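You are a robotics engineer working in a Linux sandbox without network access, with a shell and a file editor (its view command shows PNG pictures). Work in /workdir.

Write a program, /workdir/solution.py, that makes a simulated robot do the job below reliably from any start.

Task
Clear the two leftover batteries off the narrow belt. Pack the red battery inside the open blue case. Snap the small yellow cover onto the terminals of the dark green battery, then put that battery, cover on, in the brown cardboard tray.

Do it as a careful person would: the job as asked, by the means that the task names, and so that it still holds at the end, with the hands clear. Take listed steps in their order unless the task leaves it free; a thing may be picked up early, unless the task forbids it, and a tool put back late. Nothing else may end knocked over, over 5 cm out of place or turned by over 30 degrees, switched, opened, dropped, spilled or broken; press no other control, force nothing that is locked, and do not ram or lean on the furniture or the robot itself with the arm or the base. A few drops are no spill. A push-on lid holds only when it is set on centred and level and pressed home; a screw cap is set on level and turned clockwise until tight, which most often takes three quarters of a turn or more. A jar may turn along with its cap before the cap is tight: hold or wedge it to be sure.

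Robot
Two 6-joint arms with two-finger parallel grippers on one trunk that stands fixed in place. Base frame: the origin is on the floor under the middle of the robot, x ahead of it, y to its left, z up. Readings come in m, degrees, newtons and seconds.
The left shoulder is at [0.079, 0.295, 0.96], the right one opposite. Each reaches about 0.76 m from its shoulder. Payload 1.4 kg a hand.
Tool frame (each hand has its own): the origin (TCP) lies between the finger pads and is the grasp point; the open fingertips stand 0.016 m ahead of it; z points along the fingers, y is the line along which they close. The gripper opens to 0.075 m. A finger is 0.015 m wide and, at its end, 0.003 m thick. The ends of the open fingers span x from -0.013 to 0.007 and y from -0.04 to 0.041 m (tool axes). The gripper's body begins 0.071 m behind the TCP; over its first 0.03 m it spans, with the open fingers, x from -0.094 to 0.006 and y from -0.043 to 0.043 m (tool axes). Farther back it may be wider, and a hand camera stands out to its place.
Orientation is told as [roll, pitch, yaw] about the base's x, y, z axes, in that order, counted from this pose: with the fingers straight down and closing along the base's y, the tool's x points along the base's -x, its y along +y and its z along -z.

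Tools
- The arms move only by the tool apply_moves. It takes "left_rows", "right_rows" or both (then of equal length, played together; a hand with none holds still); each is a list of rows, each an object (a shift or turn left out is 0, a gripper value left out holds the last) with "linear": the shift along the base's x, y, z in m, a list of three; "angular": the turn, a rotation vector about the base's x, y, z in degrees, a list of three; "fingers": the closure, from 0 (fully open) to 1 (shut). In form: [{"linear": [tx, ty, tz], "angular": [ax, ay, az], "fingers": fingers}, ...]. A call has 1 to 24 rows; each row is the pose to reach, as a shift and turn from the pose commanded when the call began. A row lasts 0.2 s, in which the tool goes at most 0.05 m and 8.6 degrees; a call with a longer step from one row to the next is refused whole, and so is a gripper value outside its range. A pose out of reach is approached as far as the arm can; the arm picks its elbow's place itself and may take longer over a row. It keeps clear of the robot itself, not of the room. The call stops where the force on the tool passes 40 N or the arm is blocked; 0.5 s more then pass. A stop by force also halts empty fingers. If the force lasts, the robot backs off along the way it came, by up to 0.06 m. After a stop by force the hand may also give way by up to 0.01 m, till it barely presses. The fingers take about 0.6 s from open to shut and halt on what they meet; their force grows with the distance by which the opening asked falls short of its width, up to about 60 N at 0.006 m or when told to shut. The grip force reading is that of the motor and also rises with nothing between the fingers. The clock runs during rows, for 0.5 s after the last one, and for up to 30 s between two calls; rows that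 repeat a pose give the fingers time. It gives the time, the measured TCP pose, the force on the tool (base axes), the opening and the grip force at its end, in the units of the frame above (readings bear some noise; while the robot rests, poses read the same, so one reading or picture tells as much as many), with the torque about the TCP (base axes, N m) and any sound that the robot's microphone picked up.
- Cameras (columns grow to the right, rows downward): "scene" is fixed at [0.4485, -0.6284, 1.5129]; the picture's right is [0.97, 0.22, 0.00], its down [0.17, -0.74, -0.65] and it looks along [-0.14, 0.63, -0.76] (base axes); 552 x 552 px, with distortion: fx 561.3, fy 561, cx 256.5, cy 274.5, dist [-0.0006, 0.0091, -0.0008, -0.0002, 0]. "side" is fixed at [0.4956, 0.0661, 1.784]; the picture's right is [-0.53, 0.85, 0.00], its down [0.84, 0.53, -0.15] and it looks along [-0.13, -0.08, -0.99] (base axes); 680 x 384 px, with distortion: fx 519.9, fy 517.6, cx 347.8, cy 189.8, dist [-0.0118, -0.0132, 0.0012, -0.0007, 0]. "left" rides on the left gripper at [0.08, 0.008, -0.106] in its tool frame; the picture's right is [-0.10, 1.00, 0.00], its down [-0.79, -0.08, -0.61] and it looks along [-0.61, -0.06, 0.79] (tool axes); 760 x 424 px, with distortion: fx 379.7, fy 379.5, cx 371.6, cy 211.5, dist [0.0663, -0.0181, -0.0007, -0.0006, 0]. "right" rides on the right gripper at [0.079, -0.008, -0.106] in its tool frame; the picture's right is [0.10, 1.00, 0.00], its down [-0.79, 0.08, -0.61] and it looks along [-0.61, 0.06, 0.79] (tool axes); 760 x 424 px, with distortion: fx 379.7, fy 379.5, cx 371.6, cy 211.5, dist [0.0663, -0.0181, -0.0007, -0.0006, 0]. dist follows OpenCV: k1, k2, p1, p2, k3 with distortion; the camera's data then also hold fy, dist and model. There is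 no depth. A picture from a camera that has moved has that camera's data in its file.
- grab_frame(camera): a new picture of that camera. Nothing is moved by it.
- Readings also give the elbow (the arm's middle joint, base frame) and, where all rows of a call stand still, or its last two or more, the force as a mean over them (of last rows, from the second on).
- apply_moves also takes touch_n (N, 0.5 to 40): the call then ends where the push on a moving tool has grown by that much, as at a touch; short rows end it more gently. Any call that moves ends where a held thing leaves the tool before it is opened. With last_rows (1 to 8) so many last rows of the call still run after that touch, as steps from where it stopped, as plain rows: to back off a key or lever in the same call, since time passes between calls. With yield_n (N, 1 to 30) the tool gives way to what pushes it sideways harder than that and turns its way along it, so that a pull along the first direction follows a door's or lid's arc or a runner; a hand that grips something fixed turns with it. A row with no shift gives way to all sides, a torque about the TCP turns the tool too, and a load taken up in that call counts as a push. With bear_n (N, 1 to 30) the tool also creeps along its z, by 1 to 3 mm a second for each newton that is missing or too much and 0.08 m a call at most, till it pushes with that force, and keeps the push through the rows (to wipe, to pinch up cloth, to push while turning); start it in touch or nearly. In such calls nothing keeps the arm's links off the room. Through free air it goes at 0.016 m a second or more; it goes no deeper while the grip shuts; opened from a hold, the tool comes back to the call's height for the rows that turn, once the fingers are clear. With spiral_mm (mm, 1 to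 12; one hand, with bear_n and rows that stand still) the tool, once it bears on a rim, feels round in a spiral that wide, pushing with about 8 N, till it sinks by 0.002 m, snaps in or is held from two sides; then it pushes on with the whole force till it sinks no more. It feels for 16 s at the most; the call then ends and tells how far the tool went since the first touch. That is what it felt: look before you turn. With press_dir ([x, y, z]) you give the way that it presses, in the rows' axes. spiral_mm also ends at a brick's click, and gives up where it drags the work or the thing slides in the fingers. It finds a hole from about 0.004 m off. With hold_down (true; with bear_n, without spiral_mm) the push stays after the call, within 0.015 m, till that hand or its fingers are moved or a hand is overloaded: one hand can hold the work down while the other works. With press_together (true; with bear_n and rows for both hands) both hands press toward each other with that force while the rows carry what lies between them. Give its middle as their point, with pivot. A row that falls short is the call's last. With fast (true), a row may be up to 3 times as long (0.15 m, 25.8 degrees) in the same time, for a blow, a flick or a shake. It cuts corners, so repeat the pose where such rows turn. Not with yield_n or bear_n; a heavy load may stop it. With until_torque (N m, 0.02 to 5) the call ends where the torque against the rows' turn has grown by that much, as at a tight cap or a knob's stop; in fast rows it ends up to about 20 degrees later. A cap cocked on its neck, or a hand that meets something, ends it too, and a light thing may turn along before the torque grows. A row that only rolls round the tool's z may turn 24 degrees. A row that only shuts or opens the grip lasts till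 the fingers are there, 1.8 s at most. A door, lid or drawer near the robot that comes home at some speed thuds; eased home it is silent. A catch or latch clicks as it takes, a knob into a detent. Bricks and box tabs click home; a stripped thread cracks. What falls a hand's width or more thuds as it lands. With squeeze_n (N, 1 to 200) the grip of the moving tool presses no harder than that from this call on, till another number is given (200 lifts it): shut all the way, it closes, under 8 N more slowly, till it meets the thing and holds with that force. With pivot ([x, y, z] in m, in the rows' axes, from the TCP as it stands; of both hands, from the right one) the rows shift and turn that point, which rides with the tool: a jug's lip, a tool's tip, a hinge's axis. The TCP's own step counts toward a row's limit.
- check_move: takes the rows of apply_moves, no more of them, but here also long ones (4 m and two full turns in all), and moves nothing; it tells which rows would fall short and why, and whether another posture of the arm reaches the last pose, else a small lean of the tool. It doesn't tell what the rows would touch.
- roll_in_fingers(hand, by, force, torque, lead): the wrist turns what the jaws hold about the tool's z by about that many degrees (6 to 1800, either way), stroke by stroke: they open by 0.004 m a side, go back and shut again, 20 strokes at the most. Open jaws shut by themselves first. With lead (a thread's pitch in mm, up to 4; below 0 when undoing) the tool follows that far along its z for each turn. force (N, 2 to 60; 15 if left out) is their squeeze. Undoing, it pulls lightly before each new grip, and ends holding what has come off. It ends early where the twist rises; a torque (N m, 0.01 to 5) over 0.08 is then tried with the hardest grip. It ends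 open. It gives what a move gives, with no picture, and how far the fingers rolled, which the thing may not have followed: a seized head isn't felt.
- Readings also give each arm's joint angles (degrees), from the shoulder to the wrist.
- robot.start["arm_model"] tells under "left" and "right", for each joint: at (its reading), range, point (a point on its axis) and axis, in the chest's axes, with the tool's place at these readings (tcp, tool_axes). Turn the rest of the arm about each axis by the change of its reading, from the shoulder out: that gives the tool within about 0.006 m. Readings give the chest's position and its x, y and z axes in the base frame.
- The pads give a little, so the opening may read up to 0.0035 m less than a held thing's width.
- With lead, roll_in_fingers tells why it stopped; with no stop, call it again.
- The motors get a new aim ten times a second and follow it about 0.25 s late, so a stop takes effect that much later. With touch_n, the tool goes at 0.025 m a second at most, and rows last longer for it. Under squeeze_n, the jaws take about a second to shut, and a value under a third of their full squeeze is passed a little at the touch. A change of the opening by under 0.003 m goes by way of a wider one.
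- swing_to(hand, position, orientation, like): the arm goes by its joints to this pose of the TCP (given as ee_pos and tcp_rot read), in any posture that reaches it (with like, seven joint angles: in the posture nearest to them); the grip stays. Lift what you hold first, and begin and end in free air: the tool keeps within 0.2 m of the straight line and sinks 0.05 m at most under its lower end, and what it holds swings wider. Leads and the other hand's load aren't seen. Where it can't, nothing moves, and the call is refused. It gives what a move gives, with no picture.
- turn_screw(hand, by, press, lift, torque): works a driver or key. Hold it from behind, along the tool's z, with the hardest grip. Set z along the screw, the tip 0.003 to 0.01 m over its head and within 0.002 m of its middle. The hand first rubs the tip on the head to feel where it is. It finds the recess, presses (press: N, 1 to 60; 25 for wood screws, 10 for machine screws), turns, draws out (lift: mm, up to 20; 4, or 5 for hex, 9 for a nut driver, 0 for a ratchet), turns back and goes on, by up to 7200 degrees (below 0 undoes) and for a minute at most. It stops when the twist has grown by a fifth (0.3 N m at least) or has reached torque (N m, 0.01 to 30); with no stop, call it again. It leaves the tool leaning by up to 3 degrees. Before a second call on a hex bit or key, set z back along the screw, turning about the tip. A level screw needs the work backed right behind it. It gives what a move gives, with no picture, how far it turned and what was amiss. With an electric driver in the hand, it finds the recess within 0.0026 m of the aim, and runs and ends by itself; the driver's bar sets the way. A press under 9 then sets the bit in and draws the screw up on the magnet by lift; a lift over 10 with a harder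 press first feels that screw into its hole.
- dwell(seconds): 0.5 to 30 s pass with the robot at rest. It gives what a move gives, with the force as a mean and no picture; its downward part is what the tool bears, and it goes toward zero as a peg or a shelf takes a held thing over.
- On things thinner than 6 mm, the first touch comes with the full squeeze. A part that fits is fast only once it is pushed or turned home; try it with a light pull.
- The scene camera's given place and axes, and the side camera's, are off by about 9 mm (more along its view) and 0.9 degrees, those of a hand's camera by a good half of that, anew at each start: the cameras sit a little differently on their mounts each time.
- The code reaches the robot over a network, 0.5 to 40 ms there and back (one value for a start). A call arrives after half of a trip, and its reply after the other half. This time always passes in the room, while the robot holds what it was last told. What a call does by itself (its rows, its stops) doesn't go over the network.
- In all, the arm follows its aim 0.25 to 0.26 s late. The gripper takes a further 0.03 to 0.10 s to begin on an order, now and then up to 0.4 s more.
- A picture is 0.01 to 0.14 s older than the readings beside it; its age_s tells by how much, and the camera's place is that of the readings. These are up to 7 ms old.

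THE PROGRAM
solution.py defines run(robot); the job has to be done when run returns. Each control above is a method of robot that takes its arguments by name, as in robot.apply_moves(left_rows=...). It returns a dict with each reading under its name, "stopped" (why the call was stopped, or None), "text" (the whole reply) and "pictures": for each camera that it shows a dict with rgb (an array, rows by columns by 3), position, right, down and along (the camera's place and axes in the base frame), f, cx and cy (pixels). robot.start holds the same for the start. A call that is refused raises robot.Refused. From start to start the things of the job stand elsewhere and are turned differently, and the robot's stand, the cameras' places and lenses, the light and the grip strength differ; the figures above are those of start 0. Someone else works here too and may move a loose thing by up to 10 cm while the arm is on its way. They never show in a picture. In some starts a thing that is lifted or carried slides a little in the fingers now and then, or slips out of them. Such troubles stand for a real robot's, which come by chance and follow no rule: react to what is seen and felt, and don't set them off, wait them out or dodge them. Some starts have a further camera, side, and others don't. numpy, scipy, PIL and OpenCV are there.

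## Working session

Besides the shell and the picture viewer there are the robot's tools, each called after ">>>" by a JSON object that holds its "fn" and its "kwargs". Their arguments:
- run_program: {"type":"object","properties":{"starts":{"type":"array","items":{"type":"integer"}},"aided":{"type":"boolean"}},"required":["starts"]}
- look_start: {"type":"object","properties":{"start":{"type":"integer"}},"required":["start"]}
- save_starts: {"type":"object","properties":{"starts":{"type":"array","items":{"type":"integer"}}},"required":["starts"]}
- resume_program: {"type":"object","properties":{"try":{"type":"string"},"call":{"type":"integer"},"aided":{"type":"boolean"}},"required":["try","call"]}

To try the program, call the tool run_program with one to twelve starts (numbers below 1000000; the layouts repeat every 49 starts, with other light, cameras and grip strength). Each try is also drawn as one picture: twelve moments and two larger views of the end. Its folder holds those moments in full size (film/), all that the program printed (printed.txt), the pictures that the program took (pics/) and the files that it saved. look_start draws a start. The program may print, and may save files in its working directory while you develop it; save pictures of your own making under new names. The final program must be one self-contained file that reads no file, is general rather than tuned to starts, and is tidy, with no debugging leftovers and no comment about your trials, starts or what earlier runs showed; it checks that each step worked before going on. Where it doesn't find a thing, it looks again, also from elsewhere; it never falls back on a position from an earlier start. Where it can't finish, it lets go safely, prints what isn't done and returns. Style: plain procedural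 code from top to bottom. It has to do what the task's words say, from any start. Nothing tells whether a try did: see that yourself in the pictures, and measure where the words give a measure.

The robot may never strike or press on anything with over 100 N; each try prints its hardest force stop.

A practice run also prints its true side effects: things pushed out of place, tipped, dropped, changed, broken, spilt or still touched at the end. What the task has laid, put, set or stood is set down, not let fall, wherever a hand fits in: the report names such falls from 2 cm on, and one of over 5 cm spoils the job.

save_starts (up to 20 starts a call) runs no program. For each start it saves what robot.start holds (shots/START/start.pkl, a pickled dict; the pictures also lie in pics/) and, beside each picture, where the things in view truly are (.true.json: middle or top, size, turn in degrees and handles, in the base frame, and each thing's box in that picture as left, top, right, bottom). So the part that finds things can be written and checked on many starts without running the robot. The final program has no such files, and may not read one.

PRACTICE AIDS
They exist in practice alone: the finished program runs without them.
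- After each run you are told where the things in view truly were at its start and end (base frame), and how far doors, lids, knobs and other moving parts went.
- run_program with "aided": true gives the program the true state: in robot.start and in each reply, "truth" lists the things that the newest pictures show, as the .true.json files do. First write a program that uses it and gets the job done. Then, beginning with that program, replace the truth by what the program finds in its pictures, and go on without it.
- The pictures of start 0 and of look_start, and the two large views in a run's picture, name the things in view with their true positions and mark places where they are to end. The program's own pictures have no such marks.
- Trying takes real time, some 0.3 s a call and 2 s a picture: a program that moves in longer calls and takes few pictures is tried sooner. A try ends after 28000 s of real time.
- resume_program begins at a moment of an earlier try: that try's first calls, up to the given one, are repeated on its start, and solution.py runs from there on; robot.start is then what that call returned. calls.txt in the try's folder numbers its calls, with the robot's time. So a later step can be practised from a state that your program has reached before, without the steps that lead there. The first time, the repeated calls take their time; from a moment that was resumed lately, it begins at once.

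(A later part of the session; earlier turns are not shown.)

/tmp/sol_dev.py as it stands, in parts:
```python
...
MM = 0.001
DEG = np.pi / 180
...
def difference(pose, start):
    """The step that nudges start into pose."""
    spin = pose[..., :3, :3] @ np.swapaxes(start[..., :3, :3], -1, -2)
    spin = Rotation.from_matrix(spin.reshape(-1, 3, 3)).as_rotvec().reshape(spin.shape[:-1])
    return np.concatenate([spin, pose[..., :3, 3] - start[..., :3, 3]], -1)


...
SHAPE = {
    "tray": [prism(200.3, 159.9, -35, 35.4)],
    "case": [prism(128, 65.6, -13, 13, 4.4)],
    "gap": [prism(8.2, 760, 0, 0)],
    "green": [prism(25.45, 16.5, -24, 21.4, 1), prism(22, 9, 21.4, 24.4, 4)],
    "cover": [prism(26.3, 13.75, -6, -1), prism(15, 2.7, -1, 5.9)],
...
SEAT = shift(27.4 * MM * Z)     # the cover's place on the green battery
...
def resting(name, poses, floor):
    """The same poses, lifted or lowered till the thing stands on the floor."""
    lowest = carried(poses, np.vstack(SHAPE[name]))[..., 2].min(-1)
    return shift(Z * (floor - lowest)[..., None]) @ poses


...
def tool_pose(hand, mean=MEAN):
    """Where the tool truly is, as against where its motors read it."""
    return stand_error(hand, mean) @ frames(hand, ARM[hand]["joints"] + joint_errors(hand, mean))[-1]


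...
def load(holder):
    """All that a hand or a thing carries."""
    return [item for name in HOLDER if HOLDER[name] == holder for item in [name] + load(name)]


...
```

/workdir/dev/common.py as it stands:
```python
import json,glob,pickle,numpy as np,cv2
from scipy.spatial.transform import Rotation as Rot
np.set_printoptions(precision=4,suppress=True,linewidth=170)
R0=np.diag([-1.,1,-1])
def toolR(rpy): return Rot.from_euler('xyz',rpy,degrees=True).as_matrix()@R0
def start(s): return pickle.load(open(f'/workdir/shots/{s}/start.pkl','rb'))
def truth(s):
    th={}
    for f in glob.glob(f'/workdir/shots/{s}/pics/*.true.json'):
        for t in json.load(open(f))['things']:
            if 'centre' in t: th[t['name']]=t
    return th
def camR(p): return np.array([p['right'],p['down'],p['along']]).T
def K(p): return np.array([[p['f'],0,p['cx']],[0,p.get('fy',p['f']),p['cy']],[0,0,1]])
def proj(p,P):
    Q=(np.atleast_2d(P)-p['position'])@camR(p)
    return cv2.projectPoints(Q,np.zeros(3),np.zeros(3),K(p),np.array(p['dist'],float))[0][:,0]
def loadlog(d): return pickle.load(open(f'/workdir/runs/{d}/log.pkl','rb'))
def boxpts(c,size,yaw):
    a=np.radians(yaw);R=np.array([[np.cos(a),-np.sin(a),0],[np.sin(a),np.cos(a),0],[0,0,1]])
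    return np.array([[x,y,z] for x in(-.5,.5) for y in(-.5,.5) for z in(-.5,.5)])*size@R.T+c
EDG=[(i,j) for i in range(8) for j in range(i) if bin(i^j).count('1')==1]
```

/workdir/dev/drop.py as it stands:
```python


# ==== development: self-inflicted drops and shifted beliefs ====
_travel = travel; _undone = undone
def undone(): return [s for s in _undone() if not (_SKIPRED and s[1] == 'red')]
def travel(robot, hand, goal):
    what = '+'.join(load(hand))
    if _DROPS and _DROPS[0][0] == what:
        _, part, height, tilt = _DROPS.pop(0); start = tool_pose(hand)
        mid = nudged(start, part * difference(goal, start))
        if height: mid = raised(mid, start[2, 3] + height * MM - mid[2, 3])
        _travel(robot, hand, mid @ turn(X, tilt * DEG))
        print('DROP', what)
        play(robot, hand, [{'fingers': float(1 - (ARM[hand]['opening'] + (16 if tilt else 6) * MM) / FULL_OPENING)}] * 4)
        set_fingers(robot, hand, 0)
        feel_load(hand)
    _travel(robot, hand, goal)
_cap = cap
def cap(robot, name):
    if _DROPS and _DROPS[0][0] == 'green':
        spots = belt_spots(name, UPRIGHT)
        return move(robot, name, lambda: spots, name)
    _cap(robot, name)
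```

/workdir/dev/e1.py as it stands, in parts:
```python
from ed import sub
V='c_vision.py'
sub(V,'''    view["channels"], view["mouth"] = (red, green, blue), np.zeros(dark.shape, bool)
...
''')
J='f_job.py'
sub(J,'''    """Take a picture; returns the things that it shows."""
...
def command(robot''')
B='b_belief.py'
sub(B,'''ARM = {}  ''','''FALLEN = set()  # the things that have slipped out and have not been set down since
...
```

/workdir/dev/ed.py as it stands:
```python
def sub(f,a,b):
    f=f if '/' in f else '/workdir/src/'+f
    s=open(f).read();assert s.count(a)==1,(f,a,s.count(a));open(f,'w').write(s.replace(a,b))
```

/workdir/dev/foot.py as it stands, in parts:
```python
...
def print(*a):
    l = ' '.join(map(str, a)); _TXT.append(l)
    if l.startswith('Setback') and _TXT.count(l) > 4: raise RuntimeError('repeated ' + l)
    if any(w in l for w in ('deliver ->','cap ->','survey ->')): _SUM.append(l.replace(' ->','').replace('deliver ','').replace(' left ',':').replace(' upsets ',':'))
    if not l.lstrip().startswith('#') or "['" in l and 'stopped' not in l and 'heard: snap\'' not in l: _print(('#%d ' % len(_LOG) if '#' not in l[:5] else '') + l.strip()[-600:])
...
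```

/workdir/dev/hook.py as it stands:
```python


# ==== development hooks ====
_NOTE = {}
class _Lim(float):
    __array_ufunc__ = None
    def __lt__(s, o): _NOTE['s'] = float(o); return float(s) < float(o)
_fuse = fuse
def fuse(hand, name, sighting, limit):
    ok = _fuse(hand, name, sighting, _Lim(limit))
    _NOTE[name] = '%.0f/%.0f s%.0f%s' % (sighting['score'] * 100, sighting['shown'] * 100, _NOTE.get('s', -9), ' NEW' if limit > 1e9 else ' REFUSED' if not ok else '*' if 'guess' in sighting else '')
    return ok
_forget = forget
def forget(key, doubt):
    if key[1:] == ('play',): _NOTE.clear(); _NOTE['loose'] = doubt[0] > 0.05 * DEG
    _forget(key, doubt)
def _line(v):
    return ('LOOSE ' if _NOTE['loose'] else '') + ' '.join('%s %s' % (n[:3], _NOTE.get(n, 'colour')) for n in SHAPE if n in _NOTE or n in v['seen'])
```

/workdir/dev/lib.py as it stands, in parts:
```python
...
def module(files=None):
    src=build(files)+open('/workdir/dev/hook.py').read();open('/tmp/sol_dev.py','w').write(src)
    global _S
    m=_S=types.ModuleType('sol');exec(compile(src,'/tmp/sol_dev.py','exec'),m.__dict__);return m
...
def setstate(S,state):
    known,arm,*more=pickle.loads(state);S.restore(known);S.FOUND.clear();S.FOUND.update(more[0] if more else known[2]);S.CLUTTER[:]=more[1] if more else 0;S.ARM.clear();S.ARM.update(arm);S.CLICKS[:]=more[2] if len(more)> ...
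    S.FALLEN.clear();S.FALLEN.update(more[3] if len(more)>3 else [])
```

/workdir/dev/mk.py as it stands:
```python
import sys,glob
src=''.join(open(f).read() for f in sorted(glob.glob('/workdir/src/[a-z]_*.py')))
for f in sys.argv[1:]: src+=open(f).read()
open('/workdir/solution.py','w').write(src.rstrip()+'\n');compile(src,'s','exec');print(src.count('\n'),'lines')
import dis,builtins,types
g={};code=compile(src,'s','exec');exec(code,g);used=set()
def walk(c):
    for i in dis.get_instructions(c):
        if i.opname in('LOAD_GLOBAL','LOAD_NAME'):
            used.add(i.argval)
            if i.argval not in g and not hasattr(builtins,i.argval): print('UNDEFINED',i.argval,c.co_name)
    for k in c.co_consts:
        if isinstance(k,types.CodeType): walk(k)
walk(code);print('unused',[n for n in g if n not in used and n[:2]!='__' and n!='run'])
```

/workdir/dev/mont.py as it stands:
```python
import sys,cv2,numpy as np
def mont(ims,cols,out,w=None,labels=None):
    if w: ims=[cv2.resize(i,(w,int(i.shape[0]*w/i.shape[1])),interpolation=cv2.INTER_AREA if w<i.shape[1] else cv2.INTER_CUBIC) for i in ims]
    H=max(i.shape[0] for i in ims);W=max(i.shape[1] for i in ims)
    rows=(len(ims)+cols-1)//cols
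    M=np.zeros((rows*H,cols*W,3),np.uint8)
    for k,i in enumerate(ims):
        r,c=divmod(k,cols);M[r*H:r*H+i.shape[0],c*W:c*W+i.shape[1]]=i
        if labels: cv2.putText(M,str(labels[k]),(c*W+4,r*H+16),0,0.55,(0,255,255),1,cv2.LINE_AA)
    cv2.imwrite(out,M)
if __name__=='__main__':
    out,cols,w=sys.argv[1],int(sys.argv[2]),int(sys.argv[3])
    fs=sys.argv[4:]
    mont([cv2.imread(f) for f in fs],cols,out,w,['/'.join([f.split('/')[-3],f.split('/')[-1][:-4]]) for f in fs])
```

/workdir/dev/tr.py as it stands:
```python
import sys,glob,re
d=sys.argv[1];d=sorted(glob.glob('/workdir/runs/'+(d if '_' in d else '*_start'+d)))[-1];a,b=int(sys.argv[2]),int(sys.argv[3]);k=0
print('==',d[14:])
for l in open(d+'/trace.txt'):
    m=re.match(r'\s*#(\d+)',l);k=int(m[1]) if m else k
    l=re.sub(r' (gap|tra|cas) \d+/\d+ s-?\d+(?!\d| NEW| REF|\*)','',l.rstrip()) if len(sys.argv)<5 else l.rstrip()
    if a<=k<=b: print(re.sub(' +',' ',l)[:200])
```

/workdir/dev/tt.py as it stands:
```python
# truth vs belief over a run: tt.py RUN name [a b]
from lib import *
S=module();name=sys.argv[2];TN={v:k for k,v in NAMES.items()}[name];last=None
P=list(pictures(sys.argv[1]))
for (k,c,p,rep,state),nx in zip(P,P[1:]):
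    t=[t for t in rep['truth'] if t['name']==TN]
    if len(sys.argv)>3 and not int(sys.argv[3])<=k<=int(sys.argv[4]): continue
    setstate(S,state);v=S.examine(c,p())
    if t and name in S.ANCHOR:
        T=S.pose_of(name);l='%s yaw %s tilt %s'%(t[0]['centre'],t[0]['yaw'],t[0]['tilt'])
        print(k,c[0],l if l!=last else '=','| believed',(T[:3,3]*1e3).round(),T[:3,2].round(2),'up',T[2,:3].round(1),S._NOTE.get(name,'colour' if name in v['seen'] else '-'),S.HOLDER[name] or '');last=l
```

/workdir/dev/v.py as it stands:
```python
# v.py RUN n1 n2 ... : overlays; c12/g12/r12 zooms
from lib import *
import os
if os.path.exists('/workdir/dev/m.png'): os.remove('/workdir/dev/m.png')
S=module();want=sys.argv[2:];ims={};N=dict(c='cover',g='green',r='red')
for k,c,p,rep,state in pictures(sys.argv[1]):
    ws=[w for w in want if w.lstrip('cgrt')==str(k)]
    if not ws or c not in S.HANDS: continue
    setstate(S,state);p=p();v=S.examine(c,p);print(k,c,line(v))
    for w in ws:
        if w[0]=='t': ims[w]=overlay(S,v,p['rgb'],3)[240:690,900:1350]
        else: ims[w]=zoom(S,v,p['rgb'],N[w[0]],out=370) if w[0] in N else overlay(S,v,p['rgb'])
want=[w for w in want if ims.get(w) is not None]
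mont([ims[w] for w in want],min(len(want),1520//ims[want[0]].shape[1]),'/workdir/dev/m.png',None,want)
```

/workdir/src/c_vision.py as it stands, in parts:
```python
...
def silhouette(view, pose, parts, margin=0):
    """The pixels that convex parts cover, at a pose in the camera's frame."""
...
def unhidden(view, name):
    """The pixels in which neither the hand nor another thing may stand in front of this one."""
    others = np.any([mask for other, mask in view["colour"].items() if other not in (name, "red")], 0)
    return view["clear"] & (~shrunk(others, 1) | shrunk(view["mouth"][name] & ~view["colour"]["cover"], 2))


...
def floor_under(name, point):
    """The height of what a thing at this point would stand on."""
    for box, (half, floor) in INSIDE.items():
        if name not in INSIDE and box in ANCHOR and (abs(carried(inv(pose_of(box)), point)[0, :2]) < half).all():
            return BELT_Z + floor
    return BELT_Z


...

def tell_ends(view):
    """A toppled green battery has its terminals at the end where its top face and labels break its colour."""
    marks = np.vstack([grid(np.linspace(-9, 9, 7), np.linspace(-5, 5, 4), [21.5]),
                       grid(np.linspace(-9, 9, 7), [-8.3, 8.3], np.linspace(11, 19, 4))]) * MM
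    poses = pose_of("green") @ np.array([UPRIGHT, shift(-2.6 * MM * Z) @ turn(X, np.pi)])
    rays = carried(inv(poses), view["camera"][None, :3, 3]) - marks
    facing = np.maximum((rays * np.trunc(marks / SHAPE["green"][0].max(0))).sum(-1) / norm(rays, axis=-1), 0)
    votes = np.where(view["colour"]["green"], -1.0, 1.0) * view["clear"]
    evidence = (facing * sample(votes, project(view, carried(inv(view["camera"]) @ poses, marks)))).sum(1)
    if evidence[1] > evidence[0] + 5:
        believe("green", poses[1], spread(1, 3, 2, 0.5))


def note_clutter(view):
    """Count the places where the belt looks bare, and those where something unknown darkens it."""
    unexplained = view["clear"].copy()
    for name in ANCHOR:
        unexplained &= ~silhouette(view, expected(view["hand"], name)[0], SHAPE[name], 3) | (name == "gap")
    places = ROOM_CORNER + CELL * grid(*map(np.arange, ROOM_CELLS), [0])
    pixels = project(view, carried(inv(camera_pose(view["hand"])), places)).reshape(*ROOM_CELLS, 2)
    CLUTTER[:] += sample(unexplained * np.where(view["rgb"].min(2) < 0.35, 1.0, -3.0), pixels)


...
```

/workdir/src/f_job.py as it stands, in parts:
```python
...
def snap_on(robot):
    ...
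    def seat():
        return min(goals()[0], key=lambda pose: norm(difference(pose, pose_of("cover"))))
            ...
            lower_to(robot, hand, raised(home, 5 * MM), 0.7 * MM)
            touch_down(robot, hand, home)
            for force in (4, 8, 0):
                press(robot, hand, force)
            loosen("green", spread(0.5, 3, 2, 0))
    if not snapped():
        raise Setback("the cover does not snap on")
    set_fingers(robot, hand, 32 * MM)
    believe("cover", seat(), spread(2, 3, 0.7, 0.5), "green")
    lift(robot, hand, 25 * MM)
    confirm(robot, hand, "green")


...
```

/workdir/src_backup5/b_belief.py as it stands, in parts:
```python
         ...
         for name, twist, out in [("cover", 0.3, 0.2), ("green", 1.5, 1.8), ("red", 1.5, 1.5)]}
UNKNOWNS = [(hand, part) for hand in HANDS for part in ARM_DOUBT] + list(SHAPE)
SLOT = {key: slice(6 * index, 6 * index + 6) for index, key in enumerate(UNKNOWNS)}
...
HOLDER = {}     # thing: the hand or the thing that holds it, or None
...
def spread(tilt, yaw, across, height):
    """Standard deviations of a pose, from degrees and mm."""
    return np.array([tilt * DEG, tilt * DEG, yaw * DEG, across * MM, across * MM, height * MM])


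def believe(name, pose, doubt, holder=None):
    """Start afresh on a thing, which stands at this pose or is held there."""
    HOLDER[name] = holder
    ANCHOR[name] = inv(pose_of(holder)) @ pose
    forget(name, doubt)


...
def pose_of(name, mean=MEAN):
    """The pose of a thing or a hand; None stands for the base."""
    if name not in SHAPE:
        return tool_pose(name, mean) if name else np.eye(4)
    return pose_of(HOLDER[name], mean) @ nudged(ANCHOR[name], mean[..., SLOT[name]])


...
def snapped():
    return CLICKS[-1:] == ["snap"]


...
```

View /workdir/dev/m.png

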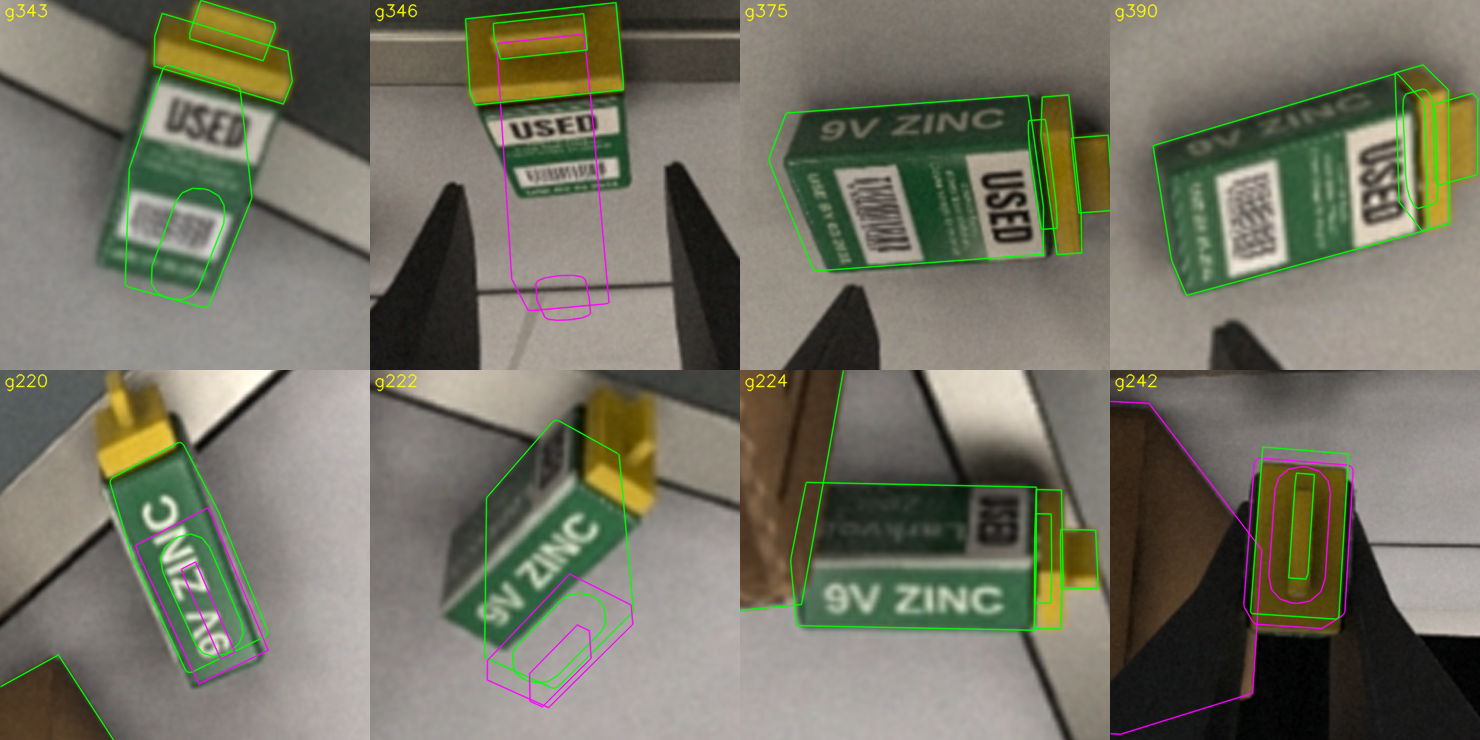

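```bash
cd /workdir/dev; python3 - <<'E'
from ed import sub
sub('c_vision.py','''def note_clutter(view):
''','''def rejoin(view):
    """A cover that was not heard coming off, and has green behind it, is still on its battery."""
    battery = pose_of("cover") @ inv(SEAT)
    shape = silhouette(view, inv(view["camera"]) @ battery, SHAPE["green"]) & unhidden(view, "green")
    if (shape & view["colour"]["green"]).sum() > 0.2 * shape.sum():
        believe("green", resting("green", battery, floor_under("green", battery[:3, 3])), spread(1, 5, 2, 0.5))
        believe("cover", pose_of("green") @ SEAT, SEAT_DOUBT, "green")
        view["seen"].add("green")


def note_clutter(view):
''')
sub('c_vision.py','''                tell_ends(view)
''','''                tell_ends(view)
            if name == "cover" and name in view["seen"] and snapped() and not (HOLDER["cover"] or HOLDER["green"]):
                rejoin(view)
''')
sub('b_belief.py','''UNKNOWNS = [''','''SEAT_DOUBT = np.r_[2 * DEG, 2 * DEG, 3 * DEG, 0.7 * MM, 0.7 * MM, 0.5 * MM]
UNKNOWNS = [''')
sub('f_job.py','''seat(), spread(2, 3, 0.7, 0.5), "green")''','''seat(), SEAT_DOUBT, "green")''')
E
OMP_NUM_THREADS=1 python3 tt.py 024_start6 green 340 376;  python3 tr.py 024_start6 128 276 | grep -v lower_to | cut -c1-150
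```

```text
343 r [0.414, -0.133, 0.745] yaw 102.0 tilt 90 | believed [ 429. -131.  743.] [-0.98 -0.2  -0.  ] up [-0. -1. -0.] 45/100 s7 NEW 
346 l = | believed [ 430. -132.  743.] [-0.98 -0.2  -0.  ] up [ 0. -1. -0.] colour 
351 l = | believed [ 430. -132.  743.] [-0.98 -0.19 -0.  ] up [ 0. -1. -0.] colour 
354 l = | believed [ 430. -132.  743.] [-0.98 -0.19 -0.  ] up [ 0. -1. -0.] colour 
358 l [0.413, -0.131, 0.763] yaw 102.0 tilt 91 | believed [ 426. -133.  759.] [-0.03 -0.01  1.  ] up [0. 0. 1.] - 
361 l [0.467, 0.158, 0.757] yaw -18.0 tilt 50 | believed [ 426. -133.  759.] [-0.03 -0.01  1.  ] up [0. 0. 1.] - 
363 l [0.467, 0.158, 0.757] yaw -18.0 tilt 51 | believed [ 426. -133.  759.] [-0.03 -0.01  1.  ] up [0. 0. 1.] - 
370 l [0.47, 0.168, 0.744] yaw -18.0 tilt 90 | believed [483. 171. 743.] [ 0.31  0.95 -0.  ] up [ 0.  1. -0.] colour 
373 l = | believed [485. 171. 743.] [0.28 0.96 0.  ] up [-0.  1.  0.] colour 
375 l = | believed [485. 171. 743.] [ 0.3   0.95 -0.  ] up [-0.  1. -0.] 55/100 s3 NEW 
== 024_start6
 #129 ['heard: thud']
Setback: the cover has slipped out
 #134 r [ 0.9 -0.9 0.1] cov 68/100 s0 NEW red 81/82 s1
#134 best_grip -> cover 1.8 left w3 (0.506 -0.010 0.757 h-62 t25)
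 #137 l [-1. -1.1 1.1] LOOSE cov 86/100 s1 NEW
Setback: the cover lies on another side than it seemed to
 #143 r [-5.4 5.9 0.1] gap 88/31 s-0 NEW cov 81/100 s0 NEW
 #145 r [ 6.9 -4. -0. ] tra 89/62 s0 NEW cov 69/100 s1
 #149 l [-1.7 10.6 5.1] cas 96/56 s0 NEW cov 76/100 s2 red 84/100 s0 NEW
 #151 l [ 2.1 -10. -6.1] gre 68/100 s5 NEW cov 79/100 s5 red 63/100 s1
#151 survey -> upsets 0
#151 best_grip -> cover inf left w26 (0.518 -0.012 0.750 h15 t-35)
#151 best_grip -> cover 15.1 right w26 (0.510 -0.014 0.752 h15 t20)
#151 best_grip -> cover 15.1 right w26 (0.510 -0.014 0.752 h15 t20)
 #154 r [-5.3 6. 0.5] gre 76/98 s16 cov 92/100 s3 red 66/100 s1
#154 best_grip -> cover 14.5 right w26 (0.509 -0.010 0.752 h16 t20)
 #159 r [-0.8 -1.2 -0.2] gre 73/65 s2 cov 89/100 s4 red 71/100 s1
 #164 r [ 0.8 0.5 -0.2] gre 70/58 s1 cov 89/100 s7 red 65/100 s0
#166 grasp -> opening 25.6
 #168 r [-0.4 -0. 0.1] gre 78/70 s4 cov 89/57 s5 red 68/100 s0
#168 best_goal -> (0.487 -0.062 0.753 h136 t20)
 #170 r [0.4 0.1 0.3] gre 91/100 s0 cov 91/57 s0 red 86/78 s0
#170 best_goal -> (0.487 -0.062 0.753 h136 t20)
 #174 r [-0. -0.1 -0. ] gre 87/100 s0 cov 92/57 s0 red 86/79 s0
#182 touch_down -> [ 1.3 0. -0.2] tilt 0.3 lag 1.5 Fz 4.4
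 #186 r [1.7 1.8 0.3] gre 89/100 s0 cov 92/100 s4 red 87/80 s0
 #189 r [-0.6 -0.8 -0.4] cov 56/100 s-0 NEW red 76/22 s1
#189 best_grip -> cover 7.9 right w26 (0.483 -0.056 0.751 h-42 t45)
#189 best_grip -> cover 14.1 right w26 (0.486 -0.058 0.752 h-42 t15)
#189 best_grip -> cover 7.9 right w26 (0.483 -0.056 0.751 h-42 t45)
 #191 r [-1.5 0.8 0.6] cov 71/100 s13
#191 best_grip -> cover 7.1 right w26 (0.484 -0.056 0.751 h-43 t45)
 #196 r [-0.3 0. -0. ] cov 74/100 s3
 #217 r [ 0.3 -0.2 0.5] cov colour
#219 grasp -> opening 25.6
 #221 r [-0.4 1.9 -1.8] LOOSE cov colour
#221 best_goal -> (0.473 -0.082 0.751 h138 t-37)
 #224 r [ 0.7 -0.5 2.2] cov 94/60 s9 red colour
#224 best_goal -> (0.473 -0.082 0.753 h138 t-37)
 #228 r [ 0. -0. 0.] cov 95/61 s4 red colour
#237 touch_down -> [-0.5 -0.9 -0.8] tilt 0.2 lag 1.3 Fz 4.1
 #241 r [ 1.9 -1.2 1.8] cov 76/100 s7 red colour
 #244 r [-0.6 0.3 -0.4] cov 80/100 s0 NEW
#244 cap -> left 2
#244 best_grip -> green 4.0 left w17 (0.508 0.187 0.772 h-73 t20)
#244 best_grip -> green 4.0 left w17 (0.508 0.187 0.772 h-73 t20)
 #247 l [-0.6 -0.7 0.1] gre 90/100 s1 cov 77/73 s3 red 62/64 s0
#247 best_grip -> green 3.1 left w17 (0.508 0.187 0.772 h-73 t20)
 #251 l [-0.3 -0.1 0. ] gre 76/100 s1 red colour
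 #255 l [-0.9 -0.3 -0.1] gre 51/100 s4
#257 grasp -> opening 16.3
 #259 l [-0.2 0.1 0.3] gre 66/48 s1 red 68/42 s3
#259 best_goal -> (0.457 -0.030 0.769 h0 t20)
 #261 l [ 0.5 -0.4 0.1] gre 80/48 s0 cov 93/100 s4 red 71/100 s0
#261 best_goal -> (0.458 -0.030 0.769 h-0 t20)
 #263 l [-0.2 -0.2 -0.2] gre 80/49 s0 cov 93/100 s3 red 78/100 s0
#271 touch_down -> [ 1.7 -1.4 2.4] tilt 0.8 lag 1.5 Fz 2.6
 #275 l [0.2 0.2 0. ] gre 96/100 s1 cov 92/100 s1 red 66/100 s0
#275 cap -> left 2
#275 best_grip -> cover 1.8 right w3 (0.477 -0.090 0.758 h48 t20)
```

```bash
cd /workdir/dev; echo "_MAXPICS = 130; _SKIPRED = False; _DROPS = [('red', 0.4, 30, 55), ('green+cover', 0.3, 0, 25)]" > x6.py; python3 mk.py hook.py foot.py drop.py x6.py
```

```text
1536 lines
unused ['_N']
```

>>> {"fn": "run_program", "kwargs": {"starts": [6,9,10,12], "aided": true}}

```text
start 6: the program ran to its end; ended at 335 s after 224 calls; force stops 0; side effects: carton was pushed out of place; picture: runs/025_start6/film.png
truly, at the start (base frame, m): block battery middle [0.544, 0.048, 0.744], turned -88.0 degrees; blue battery case top [0.552, 0.323, 0.738], turned 116.0 degrees; used battery middle [0.524, 0.107, 0.759], turned 172.0 degrees; shipping tray top [0.501, -0.309, 0.74], turned 114.0 degrees; terminal cover middle [0.47, -0.1, 0.741], turned -90.0 degrees; shipping tray middle [0.501, -0.309, 0.771], turned 114.0 degrees; battery case middle [0.552, 0.323, 0.748], turned 116.0 degrees; tape measure middle [0.624, 0.1, 0.768], turned -90.0 degrees
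truly, at the end (base frame, m): block battery middle [0.551, 0.322, 0.748], turned -70.0 degrees; blue battery case top [0.552, 0.323, 0.738], turned 116.0 degrees; used battery middle [0.457, -0.494, 0.753], turned 0.0 degrees; shipping tray top [0.456, -0.496, 0.74], turned -177.0 degrees; terminal cover middle [0.43, -0.497, 0.753], turned 178.0 degrees; shipping tray middle [0.456, -0.496, 0.771], turned -177.0 degrees; battery case middle [0.552, 0.323, 0.748], turned 116.0 degrees
truly, parts that move: infeed start button slides from 0 (shut) to 3 (open) mm: -0 at the start, -0 to -0 on the way, -0 at the end; infeed mode selector turns from -35 (shut) to 35 (open) degrees: -35 at the start, -35 to -35 on the way, -35 at the end; infeed emergency stop slides from 0 (shut) to 6 (open) mm: 0 at the start, 0 to 0 on the way, 0 at the end; infeed main switch turns from 0 (shut) to 90 (open) degrees: 90 at the start, 90 to 90 on the way, 90 at the end
#25 DROP red
#27 Setback: the red battery has slipped out
#72 Setback: the cover is not where it was
#146 DROP green+cover
#155 Setback: the right hand reaches no place for the green battery
#219 ['heard: pop']
#10 survey:0 #70 red:2 #127 cap:1 #183 survey:0 #223 green:0 | calls 224 pics 54 cpu 49

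start 9: the program ran to its end; ended at 346 s after 247 calls; force stops 0; side effects: none; picture: runs/025_start9/film.png
truly, at the start (base frame, m): block battery middle [0.539, 0.164, 0.744], turned -38.0 degrees; blue battery case top [0.527, 0.281, 0.738], turned -37.0 degrees; used battery middle [0.454, 0.118, 0.759], turned 103.0 degrees; shipping tray top [0.509, -0.203, 0.74], turned 69.0 degrees; terminal cover middle [0.47, -0.05, 0.741], turned -90.0 degrees; shipping tray middle [0.509, -0.203, 0.771], turned 69.0 degrees; battery case middle [0.527, 0.281, 0.748], turned -37.0 degrees
truly, at the end (base frame, m): block battery middle [0.528, 0.278, 0.748], turned 59.0 degrees; blue battery case top [0.527, 0.281, 0.738], turned -37.0 degrees; used battery middle [0.51, -0.204, 0.748], turned 67.0 degrees; shipping tray top [0.509, -0.203, 0.74], turned 69.0 degrees; battery case middle [0.527, 0.281, 0.748], turned -37.0 degrees; shipping tray middle [0.509, -0.203, 0.771], turned 69.0 degrees; terminal cover middle [0.535, -0.214, 0.748], turned -113.0 degrees
truly, parts that move: infeed mode selector turns from -35 (shut) to 35 (open) degrees: -35 at the start, -35 to -35 on the way, -35 at the end; infeed start button slides from 0 (shut) to 3 (open) mm: -0 at the start, -0 to -0 on the way, -0 at the end; infeed emergency stop slides from 0 (shut) to 6 (open) mm: 0 at the start, 0 to 0 on the way, 0 at the end; infeed main switch turns from 0 (shut) to 90 (open) degrees: 90 at the start, 90 to 90 on the way, 90 at the end
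#26 DROP red
#28 Setback: the red battery has slipped out
#36 Setback: the red battery is not where it was
#147 DROP green+cover
#149 Setback: the green battery has slipped out
#192 Setback: the green battery has moved
#10 survey:0 #77 red:2 #128 cap:1 #205 survey:0 #246 green:0 | calls 247 pics 57 cpu 46

start 10: the program ran to its end; ended at 605 s after 394 calls; force stops 0; side effects: none; picture: runs/025_start10/film.png
truly, at the start (base frame, m): block battery middle [0.563, 0.017, 0.744], turned 42.0 degrees; blue battery case top [0.585, 0.279, 0.738], turned 20.0 degrees; used battery middle [0.596, -0.153, 0.759], turned -59.0 degrees; shipping tray top [0.529, -0.434, 0.74], turned -89.0 degrees; terminal cover middle [0.52, -0.15, 0.741], turned -90.0 degrees; battery case middle [0.585, 0.279, 0.748], turned 20.0 degrees; shipping tray middle [0.529, -0.434, 0.771], turned -89.0 degrees
truly, at the end (base frame, m): block battery middle [0.584, 0.282, 0.748], turned -68.0 degrees; blue battery case top [0.585, 0.279, 0.738], turned 20.0 degrees; used battery middle [0.567, -0.305, 0.748], turned 169.0 degrees; shipping tray top [0.529, -0.434, 0.74], turned -89.0 degrees; shipping tray middle [0.529, -0.434, 0.771], turned -89.0 degrees; terminal cover middle [0.595, -0.305, 0.748], turned 55.0 degrees; battery case middle [0.585, 0.279, 0.748], turned 20.0 degrees
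truly, parts that move: infeed mode selector turns from -35 (shut) to 35 (open) degrees: -35 at the start, -35 to -35 on the way, -35 at the end; infeed start button slides from 0 (shut) to 3 (open) mm: -0 at the start, -0 to -0 on the way, -0 at the end; infeed emergency stop slides from 0 (shut) to 6 (open) mm: 0 at the start, 0 to 0 on the way, 0 at the end
#16 Setback: the red battery is not where it was
#36 DROP red
#38 Setback: the red battery has slipped out
#170 DROP green+cover
#172 Setback: the green battery has slipped out
#241 Setback: the cover is nowhere to be seen
#314 Setback: the cover is nowhere to be seen
#377 Setback: the cover is nowhere to be seen
#394 play:1007 < command:1037 < drive:1052 < travel:1071 < travel:1529 < look_at:1146 < find:1170 < run:1418 < run:1508 RuntimeError('picture budget')
#10 survey:0 #75 red:2 #109 cap:2 #157 cap:1 #251 survey:0 #387 survey:0 | calls 394 pics 131 cpu 96

start 12: the program ran to its end; ended at 232 s after 181 calls; force stops 0; side effects: none; picture: runs/025_start12/film.png
truly, at the start (base frame, m): block battery middle [0.455, 0.011, 0.744], turned 85.0 degrees; blue battery case top [0.504, 0.301, 0.738], turned 42.0 degrees; used battery middle [0.517, -0.021, 0.759], turned 159.0 degrees; shipping tray top [0.503, -0.262, 0.74], turned 0.0 degrees; terminal cover middle [0.47, -0.1, 0.741], turned -90.0 degrees; shipping tray middle [0.503, -0.262, 0.771], turned 0.0 degrees; battery case middle [0.504, 0.301, 0.748], turned 42.0 degrees
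truly, at the end (base frame, m): block battery middle [0.507, 0.301, 0.748], turned 132.0 degrees; blue battery case top [0.504, 0.301, 0.738], turned 42.0 degrees; used battery middle [0.505, -0.262, 0.764], turned -178.0 degrees; shipping tray top [0.503, -0.262, 0.74], turned 0.0 degrees; terminal cover middle [0.505, -0.262, 0.791], turned -178.0 degrees; shipping tray middle [0.503, -0.262, 0.771], turned 0.0 degrees; battery case middle [0.504, 0.301, 0.748], turned 42.0 degrees
truly, parts that move: infeed start button slides from 0 (shut) to 3 (open) mm: -0 at the start, -0 to -0 on the way, -0 at the end; infeed mode selector turns from -35 (shut) to 35 (open) degrees: -35 at the start, -35 to -35 on the way, -35 at the end; infeed emergency stop slides from 0 (shut) to 6 (open) mm: 0 at the start, 0 to 0 on the way, 0 at the end; infeed main switch turns from 0 (shut) to 90 (open) degrees: 90 at the start, 90 to 90 on the way, 90 at the end
#27 DROP red
#29 Setback: the red battery has slipped out
#134 DROP green+cover
#136 Setback: stopped in row 2 (right hand): the held thing left the tool; the commanded pose is now the measured one
#10 survey:1 #68 red:2 #118 cap:1 #180 green:0 | calls 181 pics 39 cpu 29
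```

```bash
cd /workdir/dev; python3 tr.py 025_start6 140 224 | cut -c1-150; OMP_NUM_THREADS=1 python3 tt.py 025_start6 tray 140 224 | grep -v ' = '; OMP_NUM_THREADS=1 python3 tt.py 025_start6 green 140 224
```

```text
== 025_start6
#140 lower_to -> [ 0.8 0.2 -1. ] tilt 0.1 lag 0.2 Fz 1.5
 #141 r [ 1.9 -1. -1.6] gre 60/100 s4 cov colour
#143 grasp -> opening 16.6
 #145 r [0. 0.3 0.3] gre 80/47 s2 cov colour
#145 best_goal -> (0.510 -0.308 0.769 h-73 t49)
DROP green+cover
 #150 r [-0. 1. -1.7] LOOSE tra 76/47 s1 NEW gre colour
#150 best_goal -> (0.475 -0.394 0.769 h58 t49)
 #153 r [ 0.8 -0.2 1.5] LOOSE gre colour
 #155 r [ 0.2 0.4 -1. ] LOOSE tra 98/57 s1 NEW gre colour
Setback: the right hand reaches no place for the green battery
 #158 r [-0. -0.1 -0.2] LOOSE gre colour
#158 best_goal -> (0.526 -0.205 0.750 h123 t-41)
 #160 r [-1.1 -0.6 -0.3] LOOSE gre colour
#160 best_goal -> (0.526 -0.205 0.750 h123 t-41)
#162 lower_to -> [0.4 1.5 1.6] tilt 0.5 lag 0.3 Fz -1.7
 #163 r [-0.3 -0.1 -0. ] LOOSE gre colour
#165 lower_to -> [ 0.4 -0.2 1.6] tilt 0.2 lag 0.6 Fz 1.9
#168 touch_down -> [-0.3 0.5 5.6] tilt 0.5 lag 1.5 Fz 5.8
 #172 r [ 0.1 -0.1 0.2] LOOSE gre 75/95 s0 NEW cov colour
 #175 r [ 6. -1.5 -3.9] cas 58/62 s-0 NEW gap 100/46 s-0 NEW gre 55/89 s1 NEW cov colour
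 #177 r [-4.5 1.4 4.4] gre 70/100 s2 cov colour
 #181 l [-0.3 1.7 1. ]
 #183 l [0. 0.3 0.5]
#183 survey -> upsets 0
 #186 r [-2. 1.8 -0.2] tra 93/59 s0 NEW gre 65/100 s3 cov colour
 #189 l [ 0.5 2.3 -0. ]
 #191 l [-0.1 -0.6 -0.1] red 64/79 s0 NEW
#191 best_grip -> green 1.8 right w17 (0.549 -0.243 0.755 h-57 t15)
#191 best_grip -> green 1.8 right w17 (0.549 -0.243 0.755 h-57 t15)
 #194 r [ 0.6 1.5 -0.2] gre 64/98 s2 cov colour
#194 best_grip -> green 1.1 right w17 (0.548 -0.243 0.756 h-57 t15)
#198 lower_to -> [-0.5 -0.3 0.8] tilt 0.1 lag 1.0 Fz 1.9
 #199 r [ 0.1 -0. -0.5] gre 63/94 s1 cov colour
#201 lower_to -> [-0.7 -0.5 1.2] tilt 0.2 lag 0.9 Fz 1.3
 #202 r [-0. 0.1 0.1] gre 59/94 s1 cov colour
#204 grasp -> opening 16.6
 #206 r [0.1 0.1 0.1] gre 44/34 s0 cov colour
#206 best_goal -> (0.460 -0.501 0.761 h5 t15)
 #208 r [ 0.7 2.2 -0.2] gre 57/25 s0 cov colour
#208 best_goal -> (0.461 -0.499 0.761 h8 t15)
#211 lower_to -> [-1.4 0. -0.2] tilt 0.1 lag 0.5 Fz 1.0
 #212 r [-0.1 -0. -0. ] LOOSE gre colour cov colour
#213 lower_to -> [ 0.1 -0.5 1.2] tilt 0.2 lag 0.4 Fz 1.4
 #219 ['heard: pop']
#219 touch_down -> [-1.4 0.5 1.1] tilt 0.4 lag 1.5 Fz 3.5
 #221 ['heard: snap']
 #223 r [-0.7 -0.4 -0.2] gre 81/80 s0 cov colour
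#223 deliver -> green left 0
141 r [0.523, 0.107, 0.759] yaw 173.0 tilt 0 | believed [533. 107. 759.] [-0. -0.  1.] up [0. 0. 1.] 60/100 s4 
145 r [0.521, 0.106, 0.777] yaw 173.0 tilt 1 | believed [531. 107. 780.] [-0.01  0.    1.  ] up [ 0. -0.  1.] 80/47 s2 right
150 r [0.5, -0.3, 0.816] yaw 108.0 tilt 9 | believed [ 512. -307.  851.] [-0.   -0.02  1.  ] up [-0.  0.  1.] colour right
153 r [0.462, -0.397, 0.823] yaw -122.0 tilt 7 | believed [ 476. -393.  860.] [-0.01  0.    1.  ] up [ 0. -0.  1.] colour right
155 r [0.326, -0.363, 0.865] yaw 167.0 tilt 56 | believed [ 367. -370.  884.] [ 0.73 -0.16  0.66] up [-0.8 -0.   0.7] colour right
158 r [0.327, -0.363, 0.887] yaw 167.0 tilt 56 | believed [ 367. -370.  906.] [ 0.73 -0.16  0.66] up [-0.7 -0.   0.7] colour right
160 r [0.535, -0.239, 0.772] yaw 121.0 tilt 97 | believed [ 527. -208.  766.] [-0.54  0.84  0.  ] up [-1.  0.  0.] colour right
163 r [0.539, -0.239, 0.768] yaw 122.0 tilt 98 | believed [ 529. -209.  761.] [-0.54  0.84  0.  ] up [-1.  0.  0.] colour right
172 r [0.542, -0.246, 0.748] yaw -121.0 tilt 90 | believed [ 552. -245.  748.] [-0.55  0.84  0.  ] up [-1. -0.  0.] 75/95 s0 NEW 
175 r = | believed [ 559. -247.  748.] [-0.54  0.84  0.  ] up [-1.  0.  0.] 55/89 s1 NEW 
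177 r = | believed [ 553. -247.  748.] [-0.55  0.84  0.01] up [-1.  0.  0.] 70/100 s2 
181 l = | believed [ 555. -249.  748.] [-0.55  0.84  0.01] up [-1.  0.  0.] - 
183 l = | believed [ 555. -249.  748.] [-0.55  0.84  0.01] up [-1.  0.  0.] - 
186 r = | believed [ 551. -248.  748.] [-0.55  0.84  0.01] up [-1.  0.  0.] 65/100 s3 
189 l = | believed [ 552. -248.  748.] [-0.55  0.84  0.01] up [-1.  0.  0.] - 
191 l = | believed [ 552. -249.  748.] [-0.55  0.84  0.01] up [-1.  0.  0.] - 
194 r = | believed [ 552. -249.  748.] [-0.54  0.84  0.01] up [-1.  0.  0.] 64/98 s2 
199 r = | believed [ 552. -249.  748.] [-0.54  0.84  0.  ] up [-1.  0.  0.] 63/94 s1 
202 r = | believed [ 552. -249.  748.] [-0.54  0.84  0.  ] up [-1.  0.  0.] 59/94 s1 
206 r [0.541, -0.247, 0.77] yaw -117.0 tilt 90 | believed [ 551. -249.  770.] [-0.53  0.85  0.  ] up [-1. -0.  0.] 44/34 s0 right
208 r [0.457, -0.495, 0.841] yaw -47.0 tilt 90 | believed [ 466. -498.  842.] [-1.   -0.08  0.  ] up [-1. -0.  0.] 57/25 s0 right
212 r [0.456, -0.495, 0.763] yaw -32.0 tilt 90 | believed [ 465. -498.  764.] [-0.99 -0.14  0.  ] up [-1. -0.  0.] colour rightTraceback (most recent call last):
  File "/workdir/dev/tt.py", line 10, in <module>
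    T=S.pose_of(name);l='%s yaw %s tilt %s'%(t[0]['centre'],t[0]['yaw'],t[0]['tilt'])
                                             ~~~~^^^^^^^^^^
KeyError: 'centre'
```

View /workdir/runs/025_start6/film.png

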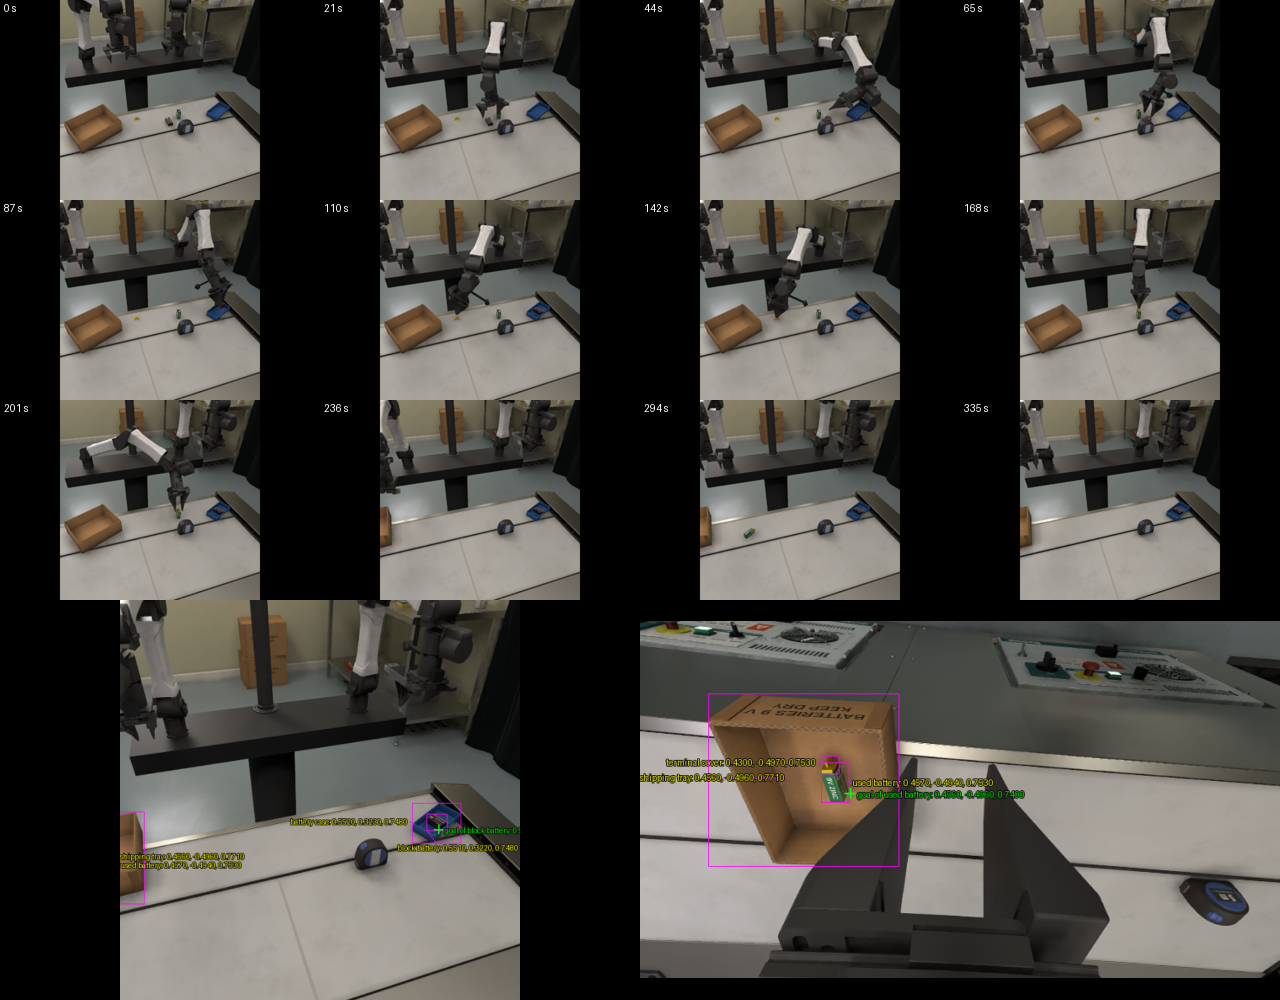

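```bash
cd /workdir/dev; cat > t15.py <<'E'
# believed slide of held things over a hold
from lib import *
import os
S=module();np.set_printoptions(precision=0,suppress=True,linewidth=200)
for d in sorted(glob.glob('/workdir/runs/0'+sys.argv[1]+'_*')):
    if not os.path.exists(d+'/log.pkl'): continue
    st,L=pickle.load(open(d+'/log.pkl','rb'));first={};o={}
    for k,x in enumerate(L,1):
        if x[0]!='grab_frame': continue
        try: setstate(S,x[3])
        except Exception as e: break
        for n in ('red','green','cover'):
            h=S.HOLDER.get(n)
            if h in S.HANDS:
                T=S.inv(S.tool_pose(h))@S.pose_of(n)
                if n not in first: first[n]=(k,T)
                e=S.difference(T,first[n][1]);o[n,first[n][0]]=(S.norm(e[3:])*1e3,S.norm(e[:3])/S.DEG)
            else: first.pop(n,None)
    big=['%s#%d %.1fmm %.0fdeg'%(*k,*v) for k,v in o.items() if v[0]>3 or v[1]>5]
    sl=[l.strip() for l in open(d+'/trace.txt') if 'slipped' in l or 'Setback' in l and 'left the tool' in l]
    if big or sl: print(d[14:],*big,*[s[:60] for s in sl])
E
OMP_NUM_THREADS=1 python3 t15.py '1?';OMP_NUM_THREADS=1 python3 t15.py 20;  python3 tr.py 025_start10 168 215 | cut -c1-150;  OMP_NUM_THREADS=1 python3 tt.py 025_start10 green 170 200
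```

```text
020_start1 Setback: stopped in row 12 (left hand): the held thing left 
020_start6 green#115 7.4mm 2deg
== 025_start10
 #169 r [-0.2 -0.2 -0.1] gre 91/45 s1 cov colour
#169 best_goal -> (0.525 -0.431 0.775 h1 t14)
DROP green+cover
Setback: the green battery has slipped out
 #178 r [0.3 0.7 0.1] gre 89/100 s0 NEW
 #180 r [ 0.4 -0. 0.3] gre 94/100 s0
 #182 r [-0.8 0.2 0.1]
 #184 r [ 0.2 -1. -1.2] LOOSE gre 65/100 s1 NEW
 #188 l [-2.7 -0.6 -1.6] red colour
 #190 l [-0.4 -0.9 -0.6]
 #192 l [0.8 0.2 0.4] red colour
 #195 r [-0. -0.3 1.1] gre 50/35 s1
 #197 r [ 0.8 -0.1 -0.5] red 88/59 s4
 #199 r [0.6 0.1 0.1] gre colour
 #202 l [ 0.4 -0.4 0.6] red 66/100 s1
 #204 l [-0.3 -0.5 0. ]
 #206 l [-0.8 0.6 -0.1] red colour
 #209 r [-1.1 -0.1 -0.8]
 #211 r [ 0.1 -0.2 0.1] gre 87/100 s7
 #213 r [-0.3 0.6 0.6]
178 r [0.567, -0.305, 0.748] yaw 169.0 tilt 90 | believed [ 553. -302.  759.] [ 0. -0.  1.] up [-0.  0.  1.] 89/100 s0 NEW 
180 r = | believed [ 553. -302.  759.] [ 0.01 -0.01  1.  ] up [-0.  0.  1.] 94/100 s0 
182 r = | believed [ 553. -302.  759.] [ 0.01 -0.01  1.  ] up [-0.  0.  1.] - 
184 r = | believed [ 564. -302.  748.] [ 1.   -0.02 -0.01] up [-1.  0. -0.] 65/100 s1 NEW 
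188 l = | believed [ 564. -302.  748.] [ 1.   -0.02 -0.01] up [-1.  0. -0.] - 
190 l = | believed [ 564. -302.  748.] [ 1.   -0.02 -0.01] up [-1.  0. -0.] - 
192 l = | believed [ 564. -301.  748.] [ 1.   -0.02 -0.01] up [-1.  0. -0.] - 
195 r = | believed [ 564. -301.  748.] [ 1.   -0.02 -0.01] up [-1.  0. -0.] 50/35 s1 
197 r = | believed [ 564. -302.  748.] [ 1.   -0.02 -0.01] up [-1.  0. -0.] - 
199 r = | believed [ 564. -302.  748.] [ 1.   -0.02 -0.01] up [-1.  0. -0.] colour Traceback (most recent call last):
  File "/workdir/dev/t15.py", line 20, in <module>
    sl=[l.strip() for l in open(d+'/trace.txt') if 'slipped' in l or 'Setback' in l and 'left the tool' in l]
                           ~~~~^^^^^^^^^^^^^^^^
FileNotFoundError: [Errno 2] No such file or directory: '/workdir/runs/010_start14/trace.txt'
```

```bash
cd /workdir/dev; OMP_NUM_THREADS=1 python3 t15.py '1[3-9]' 2>&1 | tail -20; OMP_NUM_THREADS=1 python3 v.py 025_start10 g178 g180 g184 g211
```

```text
015_start9 cover#74 0.7mm 5deg
016_start12 green#124 3.4mm 0deg
016_start15 cover#104 4.9mm 1deg Setback: stopped in row 16 (left hand): the held thing left  Setback: the red battery has slipped out Setback: stopped in row 9 (left hand): the held thing left t Setback: the red battery has slipped out
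016_start17 cover#76 3.4mm 1deg
016_start36 red#26 3.4mm 3deg green#62 10.4mm 4deg
017_start11 red#25 4.4mm 1deg
017_start16 red#115 3.8mm 4deg green#197 8.8mm 6deg Setback: stopped in row 7 (left hand): the held thing left t Setback: stopped in row 10 (left hand): the held thing left  Setback: stopped in row 5 (left hand): the held thing left t
017_start20 cover#66 4.0mm 3deg
017_start21 cover#66 4.0mm 1deg
018_start22 cover#70 3.2mm 3deg
018_start23 green#103 7.8mm 1deg
018_start24 cover#74 5.1mm 4deg green#153 15.0mm 3deg
018_start25 cover#72 2.1mm 19deg
018_start29 green#144 5.3mm 3deg
019_start31 cover#69 3.2mm 1deg
019_start32 cover#67 3.1mm 7deg
019_start34 cover#69 3.5mm 3deg
019_start37 green#103 3.1mm 1deg
019_start38 cover#64 3.3mm 3deg
019_start39 cover#65 3.5mm 3deg
178 right tra 97/73 s3 gap 100/40 s1 gre 89/100 s0 NEW
180 right tra 97/68 s1 gap 100/42 s1 gre 94/100 s0
184 right LOOSE tra 90/57 s1 gap 100/35 s0 gre 65/100 s1 NEW
211 right tra 91/28 s0 gap 100/39 s0 gre 87/100 s7
```

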